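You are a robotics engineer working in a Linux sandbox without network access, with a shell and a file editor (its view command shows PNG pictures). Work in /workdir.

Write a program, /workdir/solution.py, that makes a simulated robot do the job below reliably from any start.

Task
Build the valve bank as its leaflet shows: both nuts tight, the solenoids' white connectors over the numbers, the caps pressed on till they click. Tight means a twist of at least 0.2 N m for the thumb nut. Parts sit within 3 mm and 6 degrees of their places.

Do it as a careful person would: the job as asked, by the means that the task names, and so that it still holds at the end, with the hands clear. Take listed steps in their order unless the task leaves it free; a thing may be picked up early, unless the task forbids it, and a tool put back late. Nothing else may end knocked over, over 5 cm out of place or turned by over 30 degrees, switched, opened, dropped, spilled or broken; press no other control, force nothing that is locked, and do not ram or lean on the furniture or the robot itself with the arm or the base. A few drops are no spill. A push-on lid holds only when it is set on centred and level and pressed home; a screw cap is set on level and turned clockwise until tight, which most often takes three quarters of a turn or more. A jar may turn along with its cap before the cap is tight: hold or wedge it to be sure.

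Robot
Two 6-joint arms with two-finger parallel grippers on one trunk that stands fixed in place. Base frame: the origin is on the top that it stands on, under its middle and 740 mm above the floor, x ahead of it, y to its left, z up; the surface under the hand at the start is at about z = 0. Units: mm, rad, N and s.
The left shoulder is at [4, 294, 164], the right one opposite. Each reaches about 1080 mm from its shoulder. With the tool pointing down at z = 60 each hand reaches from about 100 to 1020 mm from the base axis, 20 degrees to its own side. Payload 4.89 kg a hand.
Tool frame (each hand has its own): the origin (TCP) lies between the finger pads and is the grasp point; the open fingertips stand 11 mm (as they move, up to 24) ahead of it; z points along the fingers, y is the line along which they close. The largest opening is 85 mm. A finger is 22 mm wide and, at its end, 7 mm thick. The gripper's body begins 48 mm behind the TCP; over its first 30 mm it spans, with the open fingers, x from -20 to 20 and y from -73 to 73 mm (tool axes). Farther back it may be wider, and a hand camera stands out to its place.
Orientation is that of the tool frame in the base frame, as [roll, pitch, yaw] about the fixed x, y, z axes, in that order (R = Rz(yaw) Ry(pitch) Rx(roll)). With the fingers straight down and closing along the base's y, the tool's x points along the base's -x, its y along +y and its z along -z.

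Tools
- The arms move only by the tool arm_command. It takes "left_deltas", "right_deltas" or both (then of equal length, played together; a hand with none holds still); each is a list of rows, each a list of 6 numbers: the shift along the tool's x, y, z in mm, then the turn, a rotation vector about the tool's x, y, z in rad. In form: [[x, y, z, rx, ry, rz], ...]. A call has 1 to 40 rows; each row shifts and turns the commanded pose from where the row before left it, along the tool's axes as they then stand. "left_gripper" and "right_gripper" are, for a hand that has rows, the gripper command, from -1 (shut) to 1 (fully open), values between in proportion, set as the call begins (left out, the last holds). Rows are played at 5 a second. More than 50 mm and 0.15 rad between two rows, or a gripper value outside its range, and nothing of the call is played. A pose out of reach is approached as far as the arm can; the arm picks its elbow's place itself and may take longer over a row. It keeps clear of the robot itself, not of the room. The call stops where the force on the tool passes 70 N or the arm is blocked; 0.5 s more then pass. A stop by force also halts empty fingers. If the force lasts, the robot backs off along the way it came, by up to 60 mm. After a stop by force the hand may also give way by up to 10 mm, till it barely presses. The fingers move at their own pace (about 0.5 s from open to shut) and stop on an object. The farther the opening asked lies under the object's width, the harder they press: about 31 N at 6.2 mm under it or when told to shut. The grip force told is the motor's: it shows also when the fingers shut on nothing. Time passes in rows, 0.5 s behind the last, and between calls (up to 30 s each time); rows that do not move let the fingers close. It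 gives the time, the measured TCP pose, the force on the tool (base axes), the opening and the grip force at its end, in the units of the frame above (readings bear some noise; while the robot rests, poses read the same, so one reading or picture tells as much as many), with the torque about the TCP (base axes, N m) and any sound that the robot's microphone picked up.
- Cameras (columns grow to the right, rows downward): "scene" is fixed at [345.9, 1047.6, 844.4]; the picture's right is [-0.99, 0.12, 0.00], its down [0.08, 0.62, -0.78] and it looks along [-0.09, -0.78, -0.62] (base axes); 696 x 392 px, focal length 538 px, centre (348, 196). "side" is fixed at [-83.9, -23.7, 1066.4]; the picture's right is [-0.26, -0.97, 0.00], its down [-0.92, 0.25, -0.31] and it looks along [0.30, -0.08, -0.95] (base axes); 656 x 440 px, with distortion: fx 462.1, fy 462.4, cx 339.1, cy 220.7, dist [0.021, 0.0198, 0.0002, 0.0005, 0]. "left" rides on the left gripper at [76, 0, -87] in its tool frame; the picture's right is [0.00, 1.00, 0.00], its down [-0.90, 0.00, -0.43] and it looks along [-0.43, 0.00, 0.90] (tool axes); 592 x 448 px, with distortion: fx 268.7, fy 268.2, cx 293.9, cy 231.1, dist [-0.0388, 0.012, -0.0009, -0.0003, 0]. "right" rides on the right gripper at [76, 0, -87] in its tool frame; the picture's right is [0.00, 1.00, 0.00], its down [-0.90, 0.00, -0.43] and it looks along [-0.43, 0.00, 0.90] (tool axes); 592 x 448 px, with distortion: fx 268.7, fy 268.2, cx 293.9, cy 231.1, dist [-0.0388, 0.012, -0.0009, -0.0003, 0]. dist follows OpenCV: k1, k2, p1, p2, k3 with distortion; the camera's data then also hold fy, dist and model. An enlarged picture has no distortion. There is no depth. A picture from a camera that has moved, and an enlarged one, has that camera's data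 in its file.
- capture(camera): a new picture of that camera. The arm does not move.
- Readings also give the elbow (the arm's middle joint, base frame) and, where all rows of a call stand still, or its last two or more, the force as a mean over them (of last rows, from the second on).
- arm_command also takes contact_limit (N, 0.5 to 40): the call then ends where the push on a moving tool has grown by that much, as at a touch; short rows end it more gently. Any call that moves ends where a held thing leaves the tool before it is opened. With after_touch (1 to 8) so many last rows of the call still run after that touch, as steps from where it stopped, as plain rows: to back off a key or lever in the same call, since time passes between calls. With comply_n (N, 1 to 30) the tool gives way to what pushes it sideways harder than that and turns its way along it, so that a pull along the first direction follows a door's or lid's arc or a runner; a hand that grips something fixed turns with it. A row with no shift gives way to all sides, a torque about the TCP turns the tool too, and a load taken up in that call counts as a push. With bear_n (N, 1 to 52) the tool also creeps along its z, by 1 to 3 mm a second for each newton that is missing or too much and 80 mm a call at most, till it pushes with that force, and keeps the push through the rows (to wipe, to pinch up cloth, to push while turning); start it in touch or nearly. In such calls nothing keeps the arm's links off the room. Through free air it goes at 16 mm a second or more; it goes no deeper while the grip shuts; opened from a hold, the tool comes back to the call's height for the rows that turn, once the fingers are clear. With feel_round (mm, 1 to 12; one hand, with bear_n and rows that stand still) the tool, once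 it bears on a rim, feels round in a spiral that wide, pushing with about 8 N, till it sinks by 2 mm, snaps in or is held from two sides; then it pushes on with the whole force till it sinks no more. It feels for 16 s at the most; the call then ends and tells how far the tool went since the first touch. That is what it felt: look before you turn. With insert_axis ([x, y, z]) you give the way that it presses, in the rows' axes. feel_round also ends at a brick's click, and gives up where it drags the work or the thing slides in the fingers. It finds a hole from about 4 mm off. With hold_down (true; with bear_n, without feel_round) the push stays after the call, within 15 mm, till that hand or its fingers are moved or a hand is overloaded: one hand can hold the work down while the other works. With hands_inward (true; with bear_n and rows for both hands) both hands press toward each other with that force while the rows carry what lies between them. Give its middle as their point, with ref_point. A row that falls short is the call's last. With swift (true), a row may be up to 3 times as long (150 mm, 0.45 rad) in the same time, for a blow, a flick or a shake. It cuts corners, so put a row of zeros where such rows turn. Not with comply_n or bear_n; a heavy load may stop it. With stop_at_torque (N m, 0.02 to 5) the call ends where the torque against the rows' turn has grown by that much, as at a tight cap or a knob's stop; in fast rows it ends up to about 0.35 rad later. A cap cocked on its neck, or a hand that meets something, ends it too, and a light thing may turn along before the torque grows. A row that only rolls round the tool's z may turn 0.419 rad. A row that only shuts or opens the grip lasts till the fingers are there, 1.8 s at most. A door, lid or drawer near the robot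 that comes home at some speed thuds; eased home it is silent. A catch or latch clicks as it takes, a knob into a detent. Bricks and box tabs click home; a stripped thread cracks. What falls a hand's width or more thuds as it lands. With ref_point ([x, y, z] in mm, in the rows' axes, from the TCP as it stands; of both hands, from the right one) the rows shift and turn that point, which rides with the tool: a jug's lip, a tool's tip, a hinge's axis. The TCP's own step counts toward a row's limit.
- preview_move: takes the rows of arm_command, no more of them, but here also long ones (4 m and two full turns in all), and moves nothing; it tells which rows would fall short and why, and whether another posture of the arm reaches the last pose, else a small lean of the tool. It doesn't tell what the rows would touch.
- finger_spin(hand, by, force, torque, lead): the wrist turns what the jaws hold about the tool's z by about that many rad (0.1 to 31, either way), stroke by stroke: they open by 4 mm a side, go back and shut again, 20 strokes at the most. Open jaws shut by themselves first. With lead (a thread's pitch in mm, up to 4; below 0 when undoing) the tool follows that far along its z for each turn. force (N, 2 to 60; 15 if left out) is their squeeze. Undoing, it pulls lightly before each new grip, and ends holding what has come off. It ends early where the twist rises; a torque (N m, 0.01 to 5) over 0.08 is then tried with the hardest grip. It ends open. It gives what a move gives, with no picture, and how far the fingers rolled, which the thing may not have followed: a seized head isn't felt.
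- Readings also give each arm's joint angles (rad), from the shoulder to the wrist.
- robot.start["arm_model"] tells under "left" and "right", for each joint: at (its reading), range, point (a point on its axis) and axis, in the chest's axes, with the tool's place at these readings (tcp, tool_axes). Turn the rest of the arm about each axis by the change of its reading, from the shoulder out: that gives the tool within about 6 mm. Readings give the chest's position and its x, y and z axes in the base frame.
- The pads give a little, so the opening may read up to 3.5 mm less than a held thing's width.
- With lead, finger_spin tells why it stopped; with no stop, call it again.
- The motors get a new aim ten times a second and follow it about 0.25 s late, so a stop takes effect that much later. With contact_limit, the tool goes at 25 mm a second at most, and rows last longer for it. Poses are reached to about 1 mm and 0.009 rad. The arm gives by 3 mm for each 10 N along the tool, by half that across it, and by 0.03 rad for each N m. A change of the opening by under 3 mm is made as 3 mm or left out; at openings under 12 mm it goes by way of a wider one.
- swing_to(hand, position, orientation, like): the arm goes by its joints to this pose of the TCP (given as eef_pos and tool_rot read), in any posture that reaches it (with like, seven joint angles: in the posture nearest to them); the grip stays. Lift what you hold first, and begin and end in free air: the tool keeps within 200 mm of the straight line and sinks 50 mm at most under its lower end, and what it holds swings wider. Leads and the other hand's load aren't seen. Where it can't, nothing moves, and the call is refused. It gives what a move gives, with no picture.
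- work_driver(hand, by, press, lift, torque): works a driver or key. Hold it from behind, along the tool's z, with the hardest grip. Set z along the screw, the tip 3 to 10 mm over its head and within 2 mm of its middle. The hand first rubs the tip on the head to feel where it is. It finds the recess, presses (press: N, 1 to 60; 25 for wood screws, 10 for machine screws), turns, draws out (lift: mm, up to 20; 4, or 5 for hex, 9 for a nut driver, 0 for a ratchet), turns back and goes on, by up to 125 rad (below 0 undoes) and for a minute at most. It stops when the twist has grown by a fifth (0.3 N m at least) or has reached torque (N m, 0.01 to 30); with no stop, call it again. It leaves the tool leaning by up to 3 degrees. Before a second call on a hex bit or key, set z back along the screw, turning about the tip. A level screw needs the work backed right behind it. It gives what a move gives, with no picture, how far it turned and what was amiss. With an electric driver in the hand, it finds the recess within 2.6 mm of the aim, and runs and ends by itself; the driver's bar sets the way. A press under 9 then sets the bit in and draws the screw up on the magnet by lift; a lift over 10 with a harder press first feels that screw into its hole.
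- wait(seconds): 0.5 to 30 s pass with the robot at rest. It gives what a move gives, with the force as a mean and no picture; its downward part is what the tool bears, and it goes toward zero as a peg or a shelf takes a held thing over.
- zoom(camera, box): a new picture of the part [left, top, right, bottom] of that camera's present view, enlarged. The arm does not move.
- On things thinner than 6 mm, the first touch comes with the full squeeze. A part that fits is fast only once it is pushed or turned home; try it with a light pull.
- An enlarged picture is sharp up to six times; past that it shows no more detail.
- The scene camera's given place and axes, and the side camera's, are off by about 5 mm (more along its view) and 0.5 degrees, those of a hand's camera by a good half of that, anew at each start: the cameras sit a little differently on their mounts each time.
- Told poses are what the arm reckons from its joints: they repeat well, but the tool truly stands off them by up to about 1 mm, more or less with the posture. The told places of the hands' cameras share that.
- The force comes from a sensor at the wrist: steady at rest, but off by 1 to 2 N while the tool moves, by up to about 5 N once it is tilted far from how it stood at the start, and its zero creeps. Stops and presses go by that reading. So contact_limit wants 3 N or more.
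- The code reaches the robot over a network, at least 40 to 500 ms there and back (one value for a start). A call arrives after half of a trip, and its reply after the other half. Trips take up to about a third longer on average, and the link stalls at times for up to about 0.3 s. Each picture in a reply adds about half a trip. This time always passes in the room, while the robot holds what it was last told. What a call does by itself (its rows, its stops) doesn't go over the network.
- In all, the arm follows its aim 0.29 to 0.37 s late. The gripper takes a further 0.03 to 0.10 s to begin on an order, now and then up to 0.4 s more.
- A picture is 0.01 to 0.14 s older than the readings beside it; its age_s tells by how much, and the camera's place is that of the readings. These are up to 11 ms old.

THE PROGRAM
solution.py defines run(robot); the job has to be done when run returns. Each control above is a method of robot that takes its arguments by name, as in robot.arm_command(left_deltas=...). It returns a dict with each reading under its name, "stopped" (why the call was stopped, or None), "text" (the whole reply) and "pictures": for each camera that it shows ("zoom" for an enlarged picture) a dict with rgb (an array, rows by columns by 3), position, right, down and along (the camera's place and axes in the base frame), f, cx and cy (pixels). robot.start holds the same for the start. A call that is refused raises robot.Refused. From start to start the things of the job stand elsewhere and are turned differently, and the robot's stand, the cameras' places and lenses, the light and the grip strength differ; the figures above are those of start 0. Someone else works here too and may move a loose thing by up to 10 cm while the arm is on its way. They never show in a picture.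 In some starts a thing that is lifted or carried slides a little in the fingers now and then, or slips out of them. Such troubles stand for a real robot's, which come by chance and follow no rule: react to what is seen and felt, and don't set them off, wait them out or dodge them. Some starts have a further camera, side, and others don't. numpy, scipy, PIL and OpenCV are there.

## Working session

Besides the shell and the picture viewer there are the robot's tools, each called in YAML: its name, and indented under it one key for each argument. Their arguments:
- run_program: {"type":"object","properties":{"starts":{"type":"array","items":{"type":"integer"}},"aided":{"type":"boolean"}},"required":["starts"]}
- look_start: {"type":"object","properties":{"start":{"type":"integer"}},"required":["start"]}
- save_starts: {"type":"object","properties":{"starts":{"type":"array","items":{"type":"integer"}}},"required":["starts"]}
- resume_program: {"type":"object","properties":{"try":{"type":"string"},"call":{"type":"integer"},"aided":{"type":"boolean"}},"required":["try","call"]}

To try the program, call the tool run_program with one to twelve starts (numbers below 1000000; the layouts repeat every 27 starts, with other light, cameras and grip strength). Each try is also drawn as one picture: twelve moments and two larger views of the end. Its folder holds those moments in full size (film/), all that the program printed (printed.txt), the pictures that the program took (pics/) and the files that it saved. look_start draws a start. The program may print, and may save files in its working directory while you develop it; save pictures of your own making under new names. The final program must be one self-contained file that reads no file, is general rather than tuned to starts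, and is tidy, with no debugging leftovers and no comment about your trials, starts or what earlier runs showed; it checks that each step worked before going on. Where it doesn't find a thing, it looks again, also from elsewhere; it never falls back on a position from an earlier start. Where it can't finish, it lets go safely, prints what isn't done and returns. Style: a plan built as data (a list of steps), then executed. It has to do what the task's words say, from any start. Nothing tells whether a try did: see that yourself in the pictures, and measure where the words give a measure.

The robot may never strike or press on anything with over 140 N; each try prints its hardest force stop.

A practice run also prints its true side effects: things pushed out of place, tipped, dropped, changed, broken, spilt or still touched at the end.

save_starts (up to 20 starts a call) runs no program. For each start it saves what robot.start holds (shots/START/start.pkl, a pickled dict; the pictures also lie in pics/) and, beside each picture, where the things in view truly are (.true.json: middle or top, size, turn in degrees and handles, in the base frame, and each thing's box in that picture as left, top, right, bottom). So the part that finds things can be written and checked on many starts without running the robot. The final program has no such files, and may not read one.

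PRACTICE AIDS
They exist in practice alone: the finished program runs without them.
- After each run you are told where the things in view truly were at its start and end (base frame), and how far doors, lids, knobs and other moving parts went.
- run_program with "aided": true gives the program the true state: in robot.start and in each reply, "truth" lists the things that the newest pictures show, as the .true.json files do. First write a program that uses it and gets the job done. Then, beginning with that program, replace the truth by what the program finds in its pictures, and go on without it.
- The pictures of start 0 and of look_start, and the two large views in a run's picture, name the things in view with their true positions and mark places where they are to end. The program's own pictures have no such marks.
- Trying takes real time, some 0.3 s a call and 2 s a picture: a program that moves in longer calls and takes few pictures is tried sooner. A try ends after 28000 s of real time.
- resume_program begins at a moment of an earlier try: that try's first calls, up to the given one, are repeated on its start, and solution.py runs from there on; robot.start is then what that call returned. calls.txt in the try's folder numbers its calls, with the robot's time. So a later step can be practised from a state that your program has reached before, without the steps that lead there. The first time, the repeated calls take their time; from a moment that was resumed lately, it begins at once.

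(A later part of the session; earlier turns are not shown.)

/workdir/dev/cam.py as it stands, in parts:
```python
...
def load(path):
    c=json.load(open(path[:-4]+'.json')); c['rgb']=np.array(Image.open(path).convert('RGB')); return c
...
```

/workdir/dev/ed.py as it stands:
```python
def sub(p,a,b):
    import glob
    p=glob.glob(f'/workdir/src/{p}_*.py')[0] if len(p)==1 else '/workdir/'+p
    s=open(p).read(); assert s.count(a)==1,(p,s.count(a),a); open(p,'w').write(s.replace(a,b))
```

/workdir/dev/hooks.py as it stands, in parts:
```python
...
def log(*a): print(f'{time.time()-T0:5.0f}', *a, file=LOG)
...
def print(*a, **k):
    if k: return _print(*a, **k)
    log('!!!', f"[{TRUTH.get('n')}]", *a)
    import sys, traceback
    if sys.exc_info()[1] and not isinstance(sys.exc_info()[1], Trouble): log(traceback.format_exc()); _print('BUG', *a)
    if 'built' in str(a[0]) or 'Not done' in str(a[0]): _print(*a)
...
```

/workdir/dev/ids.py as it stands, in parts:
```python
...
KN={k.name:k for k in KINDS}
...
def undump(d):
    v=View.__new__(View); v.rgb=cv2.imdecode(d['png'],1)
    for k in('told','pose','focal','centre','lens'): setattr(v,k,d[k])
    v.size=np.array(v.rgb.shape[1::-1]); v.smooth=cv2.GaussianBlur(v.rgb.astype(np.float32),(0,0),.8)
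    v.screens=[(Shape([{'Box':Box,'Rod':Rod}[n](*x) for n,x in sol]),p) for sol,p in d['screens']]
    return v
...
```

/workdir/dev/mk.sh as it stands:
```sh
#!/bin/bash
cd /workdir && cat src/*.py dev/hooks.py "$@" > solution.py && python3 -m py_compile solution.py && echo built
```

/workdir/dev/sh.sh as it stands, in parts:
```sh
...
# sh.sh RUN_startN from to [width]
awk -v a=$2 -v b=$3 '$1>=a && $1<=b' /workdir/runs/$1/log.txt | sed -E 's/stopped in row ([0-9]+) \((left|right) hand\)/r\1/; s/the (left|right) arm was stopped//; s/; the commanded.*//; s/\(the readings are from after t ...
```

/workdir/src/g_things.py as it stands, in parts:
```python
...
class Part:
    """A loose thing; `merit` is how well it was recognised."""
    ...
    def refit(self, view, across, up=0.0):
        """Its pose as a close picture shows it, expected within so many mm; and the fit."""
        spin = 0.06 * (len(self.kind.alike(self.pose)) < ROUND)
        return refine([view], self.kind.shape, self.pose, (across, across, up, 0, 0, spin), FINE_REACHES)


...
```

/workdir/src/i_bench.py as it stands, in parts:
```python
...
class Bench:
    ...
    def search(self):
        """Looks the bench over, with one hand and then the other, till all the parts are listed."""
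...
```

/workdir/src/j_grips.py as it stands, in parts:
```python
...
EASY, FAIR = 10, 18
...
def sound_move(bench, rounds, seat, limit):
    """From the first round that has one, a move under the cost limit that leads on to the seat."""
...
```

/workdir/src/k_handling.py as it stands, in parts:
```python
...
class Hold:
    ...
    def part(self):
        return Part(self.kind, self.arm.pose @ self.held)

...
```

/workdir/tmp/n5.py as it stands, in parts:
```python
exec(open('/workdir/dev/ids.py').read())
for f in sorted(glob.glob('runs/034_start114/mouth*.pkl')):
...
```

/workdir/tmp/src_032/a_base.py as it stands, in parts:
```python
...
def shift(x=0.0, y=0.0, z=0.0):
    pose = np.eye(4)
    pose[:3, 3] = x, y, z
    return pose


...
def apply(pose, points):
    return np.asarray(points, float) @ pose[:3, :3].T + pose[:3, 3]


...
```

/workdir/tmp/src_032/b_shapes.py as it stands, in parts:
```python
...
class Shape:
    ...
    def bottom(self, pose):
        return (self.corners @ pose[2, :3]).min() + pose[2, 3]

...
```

run_program:
  starts: [0,8,9,23]
  aided: true

```text
start 0: the program ran to its end; ended at 821 s after 503 calls; force stops 0; side effects: none; picture: runs/036_start0/film.png
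truly, at the start (base frame, mm): valve cartridge middle [312.0, 61.0, 39.0], turned -15.0 degrees; valve cartridge middle [350.0, 248.0, 39.0], turned -160.0 degrees; valve cartridge middle [339.0, 133.0, 39.0], turned 61.0 degrees; clamp bar middle [200.0, 259.0, 18.0], turned -91.0 degrees; red solenoid middle [163.0, -322.0, 16.0], turned -3.0 degrees; black solenoid middle [326.0, -61.0, 16.0], turned -104.0 degrees; green solenoid middle [361.0, -431.0, 16.0], turned -128.0 degrees; thumb nut middle [47.0, -130.0, 9.0], turned -53.0 degrees; thumb nut middle [228.0, -246.0, 9.0], turned -14.0 degrees; solenoid cap middle [137.0, -264.0, 8.0], turned 153.0 degrees; solenoid cap middle [322.0, -118.0, 8.0], turned -91.0 degrees; solenoid cap middle [13.0, -76.0, 8.0], turned -72.0 degrees; valve bank leaflet middle [485.0, -53.0, 133.0], turned -92.0 degrees; stock carton middle [549.0, -370.0, 50.0], turned -89.0 degrees; stock carton middle [549.0, -550.0, 65.0], turned -90.0 degrees; stock carton middle [549.0, 264.0, 45.0], turned -91.0 degrees
truly, at the end (base frame, mm): valve cartridge middle [204.0, -1.0, 61.0], turned -89.0 degrees; valve cartridge middle [204.0, -105.0, 61.0], turned -115.0 degrees; valve cartridge middle [204.0, -53.0, 61.0], turned 76.0 degrees; clamp bar middle [204.0, -52.0, 54.0], turned -90.0 degrees; red solenoid middle [163.0, -322.0, 16.0], turned -3.0 degrees; black solenoid middle [326.0, -61.0, 16.0], turned -104.0 degrees; green solenoid middle [361.0, -431.0, 16.0], turned -128.0 degrees; thumb nut middle [204.0, 47.0, 67.0], turned -5.0 degrees; thumb nut middle [204.0, -153.0, 67.0], turned -136.0 degrees; solenoid cap middle [137.0, -264.0, 8.0], turned 153.0 degrees; solenoid cap middle [322.0, -118.0, 8.0], turned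 -91.0 degrees; solenoid cap middle [13.0, -76.0, 8.0], turned -72.0 degrees

start 8: the program ran to its end; ended at 678 s after 406 calls; force stops 0; side effects: none; picture: runs/036_start8/film.png
truly, at the start (base frame, mm): valve cartridge middle [222.0, 139.0, 45.0], turned -103.0 degrees; valve cartridge middle [94.0, 140.0, 39.0], turned -157.0 degrees; valve cartridge middle [113.0, 306.0, 39.0], turned -127.0 degrees; clamp bar middle [228.0, 310.0, 18.0], turned -89.0 degrees; red solenoid middle [134.0, -118.0, 16.0], turned 125.0 degrees; black solenoid middle [102.0, 6.0, 16.0], turned -95.0 degrees; green solenoid middle [403.0, -388.0, 16.0], turned 86.0 degrees; thumb nut middle [260.0, -275.0, 9.0], turned -152.0 degrees; thumb nut middle [255.0, -387.0, 9.0], turned -14.0 degrees; solenoid cap middle [164.0, 88.0, 8.0], turned 80.0 degrees; solenoid cap middle [267.0, -481.0, 8.0], turned 44.0 degrees; solenoid cap middle [91.0, -262.0, 8.0], turned 149.0 degrees; stock carton middle [599.0, 314.0, 45.0], turned -91.0 degrees; valve bank leaflet middle [504.0, -3.0, 133.0], turned -88.0 degrees; stock carton middle [599.0, -320.0, 50.0], turned -90.0 degrees; cartridge rack middle [327.0, 297.0, 10.0], turned -90.0 degrees
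truly, at the end (base frame, mm): valve cartridge middle [254.0, -3.0, 61.0], turned -137.0 degrees; valve cartridge middle [254.0, 49.0, 61.0], turned 79.0 degrees; valve cartridge middle [254.0, -55.0, 61.0], turned -155.0 degrees; clamp bar middle [254.0, -2.0, 54.0], turned -90.0 degrees; red solenoid middle [134.0, -118.0, 16.0], turned 125.0 degrees; black solenoid middle [102.0, 6.0, 16.0], turned -95.0 degrees; green solenoid middle [403.0, -388.0, 16.0], turned 86.0 degrees; thumb nut middle [254.0, 97.0, 67.0], turned -89.0 degrees; thumb nut middle [254.0, -103.0, 67.0], turned 39.0 degrees; solenoid cap middle [164.0, 88.0, 8.0], turned 80.0 degrees; solenoid cap middle [267.0, -481.0, 8.0], turned 44.0 degrees; solenoid cap middle [91.0, -262.0, 8.0], turned 149.0 degrees

start 9: the program ran to its end; ended at 710 s after 413 calls; force stops 0; side effects: none; picture: runs/036_start9/film.png
truly, at the start (base frame, mm): valve cartridge middle [226.0, 357.0, 39.0], turned 55.0 degrees; valve cartridge middle [352.0, -147.0, 39.0], turned -152.0 degrees; valve cartridge middle [404.0, 181.0, 39.0], turned -7.0 degrees; clamp bar middle [180.0, 184.0, 18.0], turned -118.0 degrees; red solenoid middle [235.0, -596.0, 16.0], turned -83.0 degrees; black solenoid middle [175.0, -91.0, 16.0], turned 66.0 degrees; green solenoid middle [287.0, -326.0, 16.0], turned 27.0 degrees; thumb nut middle [381.0, -399.0, 9.0], turned 44.0 degrees; thumb nut middle [389.0, -451.0, 9.0], turned -77.0 degrees; solenoid cap middle [390.0, -42.0, 8.0], turned -147.0 degrees; solenoid cap middle [332.0, -504.0, 8.0], turned 91.0 degrees; solenoid cap middle [105.0, -223.0, 8.0], turned 16.0 degrees; stock carton middle [599.0, -420.0, 50.0], turned -89.0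 degrees; stock carton middle [599.0, 394.0, 60.0], turned -89.0 degrees; valve bank leaflet middle [528.0, -103.0, 133.0], turned -90.0 degrees; stock carton middle [599.0, 214.0, 45.0], turned -91.0 degrees
truly, at the end (base frame, mm): valve cartridge middle [255.0, -103.0, 61.0], turned 100.0 degrees; valve cartridge middle [254.0, -51.0, 61.0], turned -62.0 degrees; valve cartridge middle [254.0, -155.0, 61.0], turned 37.0 degrees; clamp bar middle [254.0, -102.0, 54.0], turned -90.0 degrees; red solenoid middle [235.0, -596.0, 16.0], turned -83.0 degrees; black solenoid middle [175.0, -91.0, 16.0], turned 66.0 degrees; green solenoid middle [287.0, -326.0, 16.0], turned 27.0 degrees; thumb nut middle [254.0, -203.0, 67.0], turned -4.0 degrees; thumb nut middle [254.0, -3.0, 67.0], turned -35.0 degrees; solenoid cap middle [390.0, -42.0, 8.0], turned -147.0 degrees; solenoid cap middle [332.0, -504.0, 8.0], turned 91.0 degrees; solenoid cap middle [105.0, -223.0, 8.0], turned 16.0 degrees
BUG flip failed min() iterable argument is empty

start 23: the program ran to its end; ended at 878 s after 594 calls; force stops 0; side effects: none; picture: runs/036_start23/film.png
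truly, at the start (base frame, mm): valve cartridge middle [427.0, 166.0, 39.0], turned 82.0 degrees; valve cartridge middle [377.0, -3.0, 39.0], turned -108.0 degrees; valve cartridge middle [259.0, 345.0, 39.0], turned -110.0 degrees; clamp bar middle [105.0, 182.0, 18.0], turned -126.0 degrees; red solenoid middle [436.0, -571.0, 16.0], turned -174.0 degrees; black solenoid middle [352.0, -77.0, 16.0], turned -54.0 degrees; green solenoid middle [408.0, -377.0, 16.0], turned -41.0 degrees; thumb nut middle [328.0, -478.0, 9.0], turned 8.0 degrees; thumb nut middle [224.0, -513.0, 9.0], turned 48.0 degrees; solenoid cap middle [434.0, -502.0, 8.0], turned -34.0 degrees; solenoid cap middle [360.0, -241.0, 8.0], turned 31.0 degrees; solenoid cap middle [297.0, -326.0, 8.0], turned 3.0 degrees; stock carton middle [599.0, -420.0, 50.0], turned -89.0 degrees; valve bank leaflet middle [528.0, -103.0, 133.0], turned -90.0 degrees; stock carton middle [599.0, -600.0, 65.0], turned -90.0 degrees; stock carton middle [599.0, 214.0, 45.0], turned -91.0 degrees
truly, at the end (base frame, mm): valve cartridge middle [254.0, -103.0, 61.0], turned 22.0 degrees; valve cartridge middle [254.0, -50.0, 61.0], turned -122.0 degrees; valve cartridge middle [254.0, -154.0, 61.0], turned -80.0 degrees; clamp bar middle [253.0, -103.0, 54.0], turned -90.0 degrees; red solenoid middle [436.0, -571.0, 16.0], turned -174.0 degrees; black solenoid middle [352.0, -77.0, 16.0], turned -54.0 degrees; green solenoid middle [408.0, -377.0, 16.0], turned -41.0 degrees; thumb nut middle [254.0, -203.0, 67.0], turned 161.0 degrees; thumb nut middle [254.0, -3.0, 67.0], turned -114.0 degrees; solenoid cap middle [434.0, -502.0, 8.0], turned -34.0 degrees; solenoid cap middle [360.0, -241.0, 8.0],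 turned 31.0 degrees; solenoid cap middle [297.0, -326.0, 8.0], turned 3.0 degrees
```

```bash
cd /workdir; for r in runs/036_start*; do echo "$r $(grep -c DONE $r/log.txt)"; grep -E '!!!|=== (lying|upended)|mouth.*nut|replan|near.*nut' $r/log.txt | sed -E 's/stopped in row ([0-9]+) \((left|right) hand\)/r\1/; s/the (left|right) arm was stopped//; s/; the commanded.*//; s/  +/ /g; s/ tcp .*//; s/fit \[[^]]*\]//' | cut -c1-135; done | head -90
```

```text
runs/036_start0 8
 128 [66] mouth014 thumb nut facing 0.83 contrast 0.12 true [-0.9 -0.1 -0. ] -14.0 0
 136 [68] near015 right thumb nut w 25 lean 0.87 relay [ 227.7 -245.9 0. ]  s 0.90 dz 0.0 true [ 0.3 -0.1 -0. ] -14.0 0
 175 === lying
 198 [88] mouth018 thumb nut facing 0.76 contrast 0.81 true [ 0.2 -0.8 0.6] -1.0 90
 206 [90] near019 right thumb nut w 25 lean 0.52 relay [ 323. -339.3 12.4]  s 0.74 dz 0.0 true [0. 0.3 0.6] -1.0 90
 272 === upended
 613 [230] mouth047 thumb nut facing 0.95 contrast 3.82 None
 613 [230] replan [ 295.21 -257.39 9. ] [ 294.84 -256.49 9. ]
 625 [236] mouth049 thumb nut facing 0.99 contrast 0.14 None
 632 [238] near050 right thumb nut w 25 lean 0.17 relay [ 47.3 -130.6 0. ]  s 0.87 dz 0.0 None
 678 [256] mouth053 thumb nut facing 0.94 contrast 0.13 None
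 683 [258] near054 right thumb nut w 25 lean 0.00 [321.1 92.1 0. ]  s 0.95 dz 0.0 None
 766 !!! [281] thumb nut onto stud 1: INJECTED
 810 [294] mouth060 thumb nut facing 0.95 contrast 0.14 None
 818 [296] near061 right thumb nut w 25 lean 0.00 [203.3 46.6 65.3]  s 0.77 dz 0.0 None
 1030 [353] mouth065 thumb nut facing 0.84 contrast 3.84 None
 1042 [355] near066 right thumb nut w 25 lean 0.87 relay [ 295.2 -257.8 18. ]  s 0.83 dz 0.0 None
 1121 [378] mouth069 thumb nut facing 0.75 contrast 0.23 true [-0.5 0.7 0.6] 180.0 90
 1129 [380] near070 right thumb nut w 25 lean 0.52 relay [324.3 77.4 12.4]  s 0.81 dz 0.0 true [-1. 0.6 0.6] 180.0 90
 1208 [403] mouth073 thumb nut facing 0.94 contrast 0.13 true [-0.4 0.5 -0. ] 106.0 0
 1215 [405] near074 right thumb nut w 25 lean 0.00 [ 296.6 -282.8 0. ]  s 0.96 dz 0.0 true [-0.6 0.8 -0. ] 106.0 0
 1274 !!! [423] thumb nut onto stud 2: INJECTED
 1312 [436] mouth080 thumb nut facing 0.94 contrast 0.11 true [-0.3 0.5 -0.3] -164.0 0
 1319 [438] near081 right thumb nut w 25 lean 0.00 [ 204.7 -153.1 65.3]  s 0.87 dz 0.0 true [-0.7 0.1 -0.3] -164.0 0
runs/036_start23 8
 127 [72] mouth014 thumb nut facing 0.83 contrast 0.20 true [ 0.3 -1.1 -0. ] 8.0 0
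 134 [74] near015 right thumb nut w 25 lean 0.87 relay [ 327.4 -476.6 0. ]  s 0.83 dz 0.0 true [ 0.6 -1.4 -0. ] 8.0 0
 168 === lying
 208 [100] near018 left thumb nut w 25 lean 0.87 relay [185.9 119.6 15.1]  s 0.79 dz 2.7 true [ 1.1 -0.5 -2.1] 90.0 90
 223 !!! [105] flip failed the left arm finds no clear route
 512 !!! [212] clamp bar over the stems: the clamp bar has slid in the fingers
 623 [257] mouth049 thumb nut facing 1.00 contrast 0.14 None
 629 [259] near050 left thumb nut w 25 lean 0.35 relay [ 223.9 -513.7 4.3]  s 0.71 dz 4.3 None
 646 !!! [268] thumb nut onto stud 1: : r4: the held thing left the tool
 670 [279] mouth054 thumb nut facing 0.94 contrast 0.11 None
 675 [281] near055 left thumb nut w 25 lean 0.00 [ 319. -408.8 0. ]  s 0.81 dz 0.0 None
 682 !!! [284] thumb nut onto stud 1: the fingers missed the thumb nut
 703 [296] mouth058 thumb nut facing 0.94 contrast 0.10 None
 708 [298] near059 left thumb nut w 25 lean 0.00 [ 327.7 -326.6 0. ]  s 0.92 dz 0.0 None
 790 !!! [320] thumb nut onto stud 1: INJECTED
 832 [333] mouth065 thumb nut facing 0.94 contrast 0.12 None
 838 [335] near066 left thumb nut w 25 lean 0.00 [254.1 -1.7 65.3]  s 0.86 dz 0.0 None
 1067 [397] mouth070 thumb nut facing 1.00 contrast 0.99 None
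 1067 [397] replan [ 344.63 -470.8 14.76] [ 345. -479. 9.]
 1100 [407] mouth072 thumb nut facing 0.83 contrast 5.19 None
 1100 [407] replan [ 350.29 -479.06 9. ] [ 344.63 -470.8 14.76]
 1115 [414] mouth074 thumb nut facing 0.83 contrast 1.54 None
 1124 [416] near075 right thumb nut w 25 lean 0.87 relay [ 349.5 -478.9 18. ]  s 0.79 dz 0.0 None
 1198 [438] mouth078 thumb nut facing 0.75 contrast 0.24 true [-0.2 -0.7 0.6] 0.0 90
 1205 [440] near079 right thumb nut w 25 lean 0.52 relay [ 323.6 -395.1 12.4]  s 0.82 dz 0.0 true [ 0.4 -0.9 0.6] 0.0 90
 1273 [459] mouth082 thumb nut facing 0.94 contrast 0.20 true [ 1.1 -1.2 -0. ] -38.0 0
 1279 [461] near083 right thumb nut w 25 lean 0.00 [ 147. -177.8 0. ]  s 0.92 dz 0.0 true [ 1. -1.2 -0. ] -38.0 0
 1325 !!! [480] thumb nut onto stud 2: INJECTED
 1377 [500] mouth090 thumb nut facing 0.94 contrast 0.16 true [ 0.1 -0.5 -0.3] 53.0 0
 1383 [502] near091 right thumb nut w 25 lean 0.00 relay [ 254.2 -202.2 65.3]  s 0.84 dz 0.0 true [-0.2 -0.8 -0.3] 53.0 0
 1424 [522] mouth094 thumb nut facing 0.95 contrast 0.17 true [ 0.5 0.1 -0. ] 52.0 0
 1430 [524] near095 right thumb nut w 25 lean 0.00 [169.9 122.3 0. ]  s 0.88 dz 0.0 true [ 0.1 -0.3 -0. ] 52.0 0
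runs/036_start8 8
 123 [67] mouth014 thumb nut facing 0.83 contrast 0.08 true [-0.1 0.7 -0. ] -152.0 0
 131 [69] near015 right thumb nut w 25 lean 0.87 relay [ 260.1 -275.7 0. ]  s 0.00 dz 0.0 true [ 84.9 -21.3 -0. ] -131.0 0
 131 !!! [69] flip failed the thumb nut is no longer where it was seen
 493 [207] mouth045 thumb nut facing 0.94 contrast 0.10 true [ 0.8 -0.3 -0. ] -131.0 0
 499 [209] near046 right thumb nut w 25 lean 0.00 [ 344.1 -297.6 0. ]  s 0.95 dz 0.0 true [ 0.9 0.6 -0. ] -131.0 0
 574 !!! [227] thumb nut onto stud 1: INJECTED
 621 [240] mouth052 thumb nut facing 0.94 contrast 0.08 true [-0.6 0. -1.3] 27.0 0
 627 [242] near053 right thumb nut w 25 lean 0.00 [255.1 96.9 65.3]  s 0.93 dz 0.0 true [-1.1 0.1 -1.3] 27.0 0
 855 [302] mouth057 thumb nut facing 0.95 contrast 0.11 true [-0.4 0.5 -0. ] -14.0 0
 861 [304] near058 left thumb nut w 25 lean 0.00 [ 255.6 -387.5 0. ]  s 0.79 dz 0.0 true [-0.6 0.5 -0. ] -14.0 0
 924 !!! [323] thumb nut onto stud 2: INJECTED
 971 [336] mouth064 thumb nut facing 0.94 contrast 0.10 true [ 0.7 -0.5 -0.3] 165.0 0
 978 [338] near065 left thumb nut w 25 lean 0.00 [ 253. -103. 65.3]  s 0.89 dz 0.0 true [ 1. -0. -0.3] 165.0 0
runs/036_start9 8
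 129 [69] mouth014 thumb nut facing 0.83 contrast 0.13 true [-0.4 0.3 -0. ] 44.0 0
 137 [71] near015 right thumb nut w 25 lean 0.87 relay [ 381.7 -398.7 2.8]  s 0.84 dz 2.8 true [-0.7 -0.3 -2.8] 44.0 0
 180 === lying
 180 !!! [85] flip failed min() iterable argument is empty
 part = relay_to(bench, part, [UPENDED]); log('=== upended')
 509 [198] mouth042 thumb nut facing 0.94 contrast 0.12 true [-0.5 -0.6 -0. ] -77.0 0
 515 [200] near043 right thumb nut w 25 lean 0.00 [ 389.6 -451.1 0. ]  s 0.94 dz 0.0 true [-0.6 0.1 -0. ] -77.0 0
 591 !!! [218] thumb nut onto stud 1: INJECTED
 628 [231] mouth049 thumb nut facing 0.94 contrast 0.10 true [ 0.8 -0.3 -1.3] 84.0 0
 633 [233] near050 right thumb nut w 25 lean 0.00 [252.9 -3.2 65.3]  s 0.77 dz 0.0 true [ 1.1 0.2 -1.3] 84.0 0
 832 [287] near054 right thumb nut w 25 lean 0.87 relay [379. 37.8 12.4]  s 0.82 dz 0.0 true [-0.7 -0.2 -0.4] -135.0 90
 905 [307] mouth057 thumb nut facing 0.94 contrast 0.11 true [-0.2 -0.7 -0. ] 45.0 0
 913 [309] near058 right thumb nut w 25 lean 0.00 [ 370.9 -402.4 0. ]  s 0.84 dz 0.0 true [ 0.1 -0.6 -0. ] 45.0 0
 987 !!! [329] thumb nut onto stud 2: INJECTED
 1030 [342] mouth064 thumb nut facing 0.95 contrast 0.09 true [-0. 0.3 -0.3] -60.0 0
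 1030 [342] replan [ 254.01 -203.28 74.3 ] [ 251.46 -205.99 68.3 ]
 1048 [348] mouth066 thumb nut facing 0.94 contrast 0.10 true [-0.3 0.2 -0.3] -60.0 0
```

```bash
cd /workdir; cat > tmp/z1.py <<'EOF'
exec(open('/workdir/dev/ids.py').read())
n=0
for lg in sorted(glob.glob('runs/03[0-6]_start*/log.txt')):
    L=open(lg).read().splitlines()
    for i,ln in enumerate(L):
        m=re.search(r'(near\d+) .* dz (-?[\d.]+) (.*)',ln)
        if not m: continue
        n+=1; dz=float(m[2])
        if abs(dz)<2.4 or ('114' in lg and dz<0): continue
        d=pickle.load(open(lg[:-7]+m[1]+'.pkl','rb')); v=undump(d['view']); k=KN[d['kind']]; P=d['place']
        t=v.eye-apply(P,k.shape.middle); Q=shift(*(-dz*t/t[2]))@P
        a=Part(k,Q).refit(v,2)[1]; b=Part(k,P).refit(v,2)[1]
        nxt=' '.join(L[i+1:i+5])
        print(lg[5:-8],m[1],k.name[:9],'bottom %.1f'%k.shape.bottom(P),'dz',dz,'level s %.2f free s %.2f'%(a.support,b.support),re.sub(' +',' ',m[3])[:32],'DROP' if 'left the tool' in nxt else '')
print(n)
EOF
python3 tmp/z1.py
```

```text
030_start11 near036 cartridge bottom 5.3 dz 5.3 level s 0.44 free s 0.48 true [-2.6 0.4 1.4] 11.0 68 
030_start11 near039 cartridge bottom 2.9 dz 2.9 level s 0.44 free s 0.54 true [-0.8 -0.5 3.8] 11.0 68 
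030_start11 near042 cartridge bottom 5.3 dz 5.3 level s 0.42 free s 0.45 true [-0.9 -0.1 1.4] 11.0 68 
030_start11 near048 cartridge bottom -4.3 dz -4.3 level s 0.56 free s 0.55 true [ 0.2 -0.2 10.9] 11.0 68 
030_start15 near043 clamp bar bottom 10.2 dz -3.8 level s 0.52 free s 0.47 true [ 0.6 1.9 -2.2] -102.0 4 
030_start15 near049 clamp bar bottom 11.3 dz -2.7 level s 0.56 free s 0.54 true [ 0.5 1. -3.3] -117.0 4 
030_start15 near052 clamp bar bottom 11.1 dz -2.9 level s 0.64 free s 0.63 true [ 0.5 0.9 -3.1] -117.0 4 
032_start14 near059 thumb nut bottom 2.8 dz 2.8 level s 0.90 free s 0.83 true [-0.1 -1.1 -2.8] 178.0 0 
032_start2 near050 thumb nut bottom 5.5 dz 5.5 level s 0.82 free s 0.78 true [-0.5 0.2 -5.5] -158.0 0 
032_start21 near026 cartridge bottom -2.9 dz -2.9 level s 0.73 free s 0.76 true [-0.6 1. 2.2] 18.0 101 
032_start21 near047 thumb nut bottom 3.3 dz 3.3 level s 0.89 free s 0.85 true [ 0.1 0.2 -3.3] -66.0 0 
032_start24 near026 cartridge bottom 6.3 dz 6.3 level s 0.65 free s 0.85 true [-0.3 1.7 0.8] -38.0 0 
033_start114 near047 thumb nut bottom 2.7 dz 2.7 level s 0.83 free s 0.83 None 
033_start115 near044 thumb nut bottom 2.7 dz 2.7 level s 0.80 free s 0.87 None 
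033_start116 near020 cartridge bottom 5.2 dz 5.2 level s 0.60 free s 0.87 None 
033_start116 near036 cartridge bottom -4.2 dz -4.2 level s 0.43 free s 0.45 None 
033_start116 near045 cartridge bottom -3.1 dz -2.9 level s 0.64 free s 0.84 None 
033_start116 near048 cartridge bottom -2.7 dz -2.7 level s 0.65 free s 0.72 None 
034_start114 near038 thumb nut bottom 2.6 dz 2.6 level s 0.79 free s 0.86 None 
036_start23 near018 thumb nut bottom 2.7 dz 2.7 level s 0.72 free s 0.79 true [ 1.1 -0.5 -2.1] 90.0 90 
036_start23 near050 thumb nut bottom 4.3 dz 4.3 level s 0.80 free s 0.73 None DROP
036_start8 near024 cartridge bottom 5.3 dz 5.3 level s 0.56 free s 0.84 true [-0.2 0.8 1.9] -103.0 0 
036_start9 near015 thumb nut bottom 2.8 dz 2.8 level s 0.76 free s 0.84 true [-0.7 -0.3 -2.8] 44.0 0 
656
```

```bash
cd /workdir; cat > tmp/e6.py <<'EOF'
import sys; sys.path.insert(0,'/workdir/dev')
from ed import sub
sub('k', '''    place, fit = part.refit(view, 3, 6)
    if abs(fit.values[2]) < 2.5:
        place, fit = part.refit(view, 2)
''', '''    level, free = part.refit(view, 2), part.refit(view, 3, 6)
    place, fit = free if free[1].support > level[1].support + 0.12 else level
''')
sub('j', '''    move = (sound_move(bench, rounds, seat, FAIR) or sound_move(bench, rounds, seat, np.inf)
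''', '''    move = (sound_move(bench, rounds, seat, np.inf if seated else FAIR) or sound_move(bench, rounds, seat, np.inf)
''')
EOF
python3 tmp/e6.py; dev/mk.sh; awk 'length>118{print FILENAME": "FNR": "length}' src/*.py; cat > dev/bs.sh <<'EOF'
#!/bin/bash
for r in /workdir/runs/$1_start*; do echo "${r##*/} $(grep -c DONE $r/log.txt) replans $(grep -c replan $r/log.txt)"; grep '!!!' $r/log.txt | grep -v 'is built' | sed -E 's/stopped in row ([0-9]+) \((left|right) hand\)/r\1/; s/the (left|right) arm was stopped: //; s/; the commanded.*//; s/!!! //; s/the held thing left the tool/DROP/; s/no longer where it was seen/GONE/' | cut -c1-${2:-120}; done
EOF
chmod +x dev/bs.sh
```

```text
built
```

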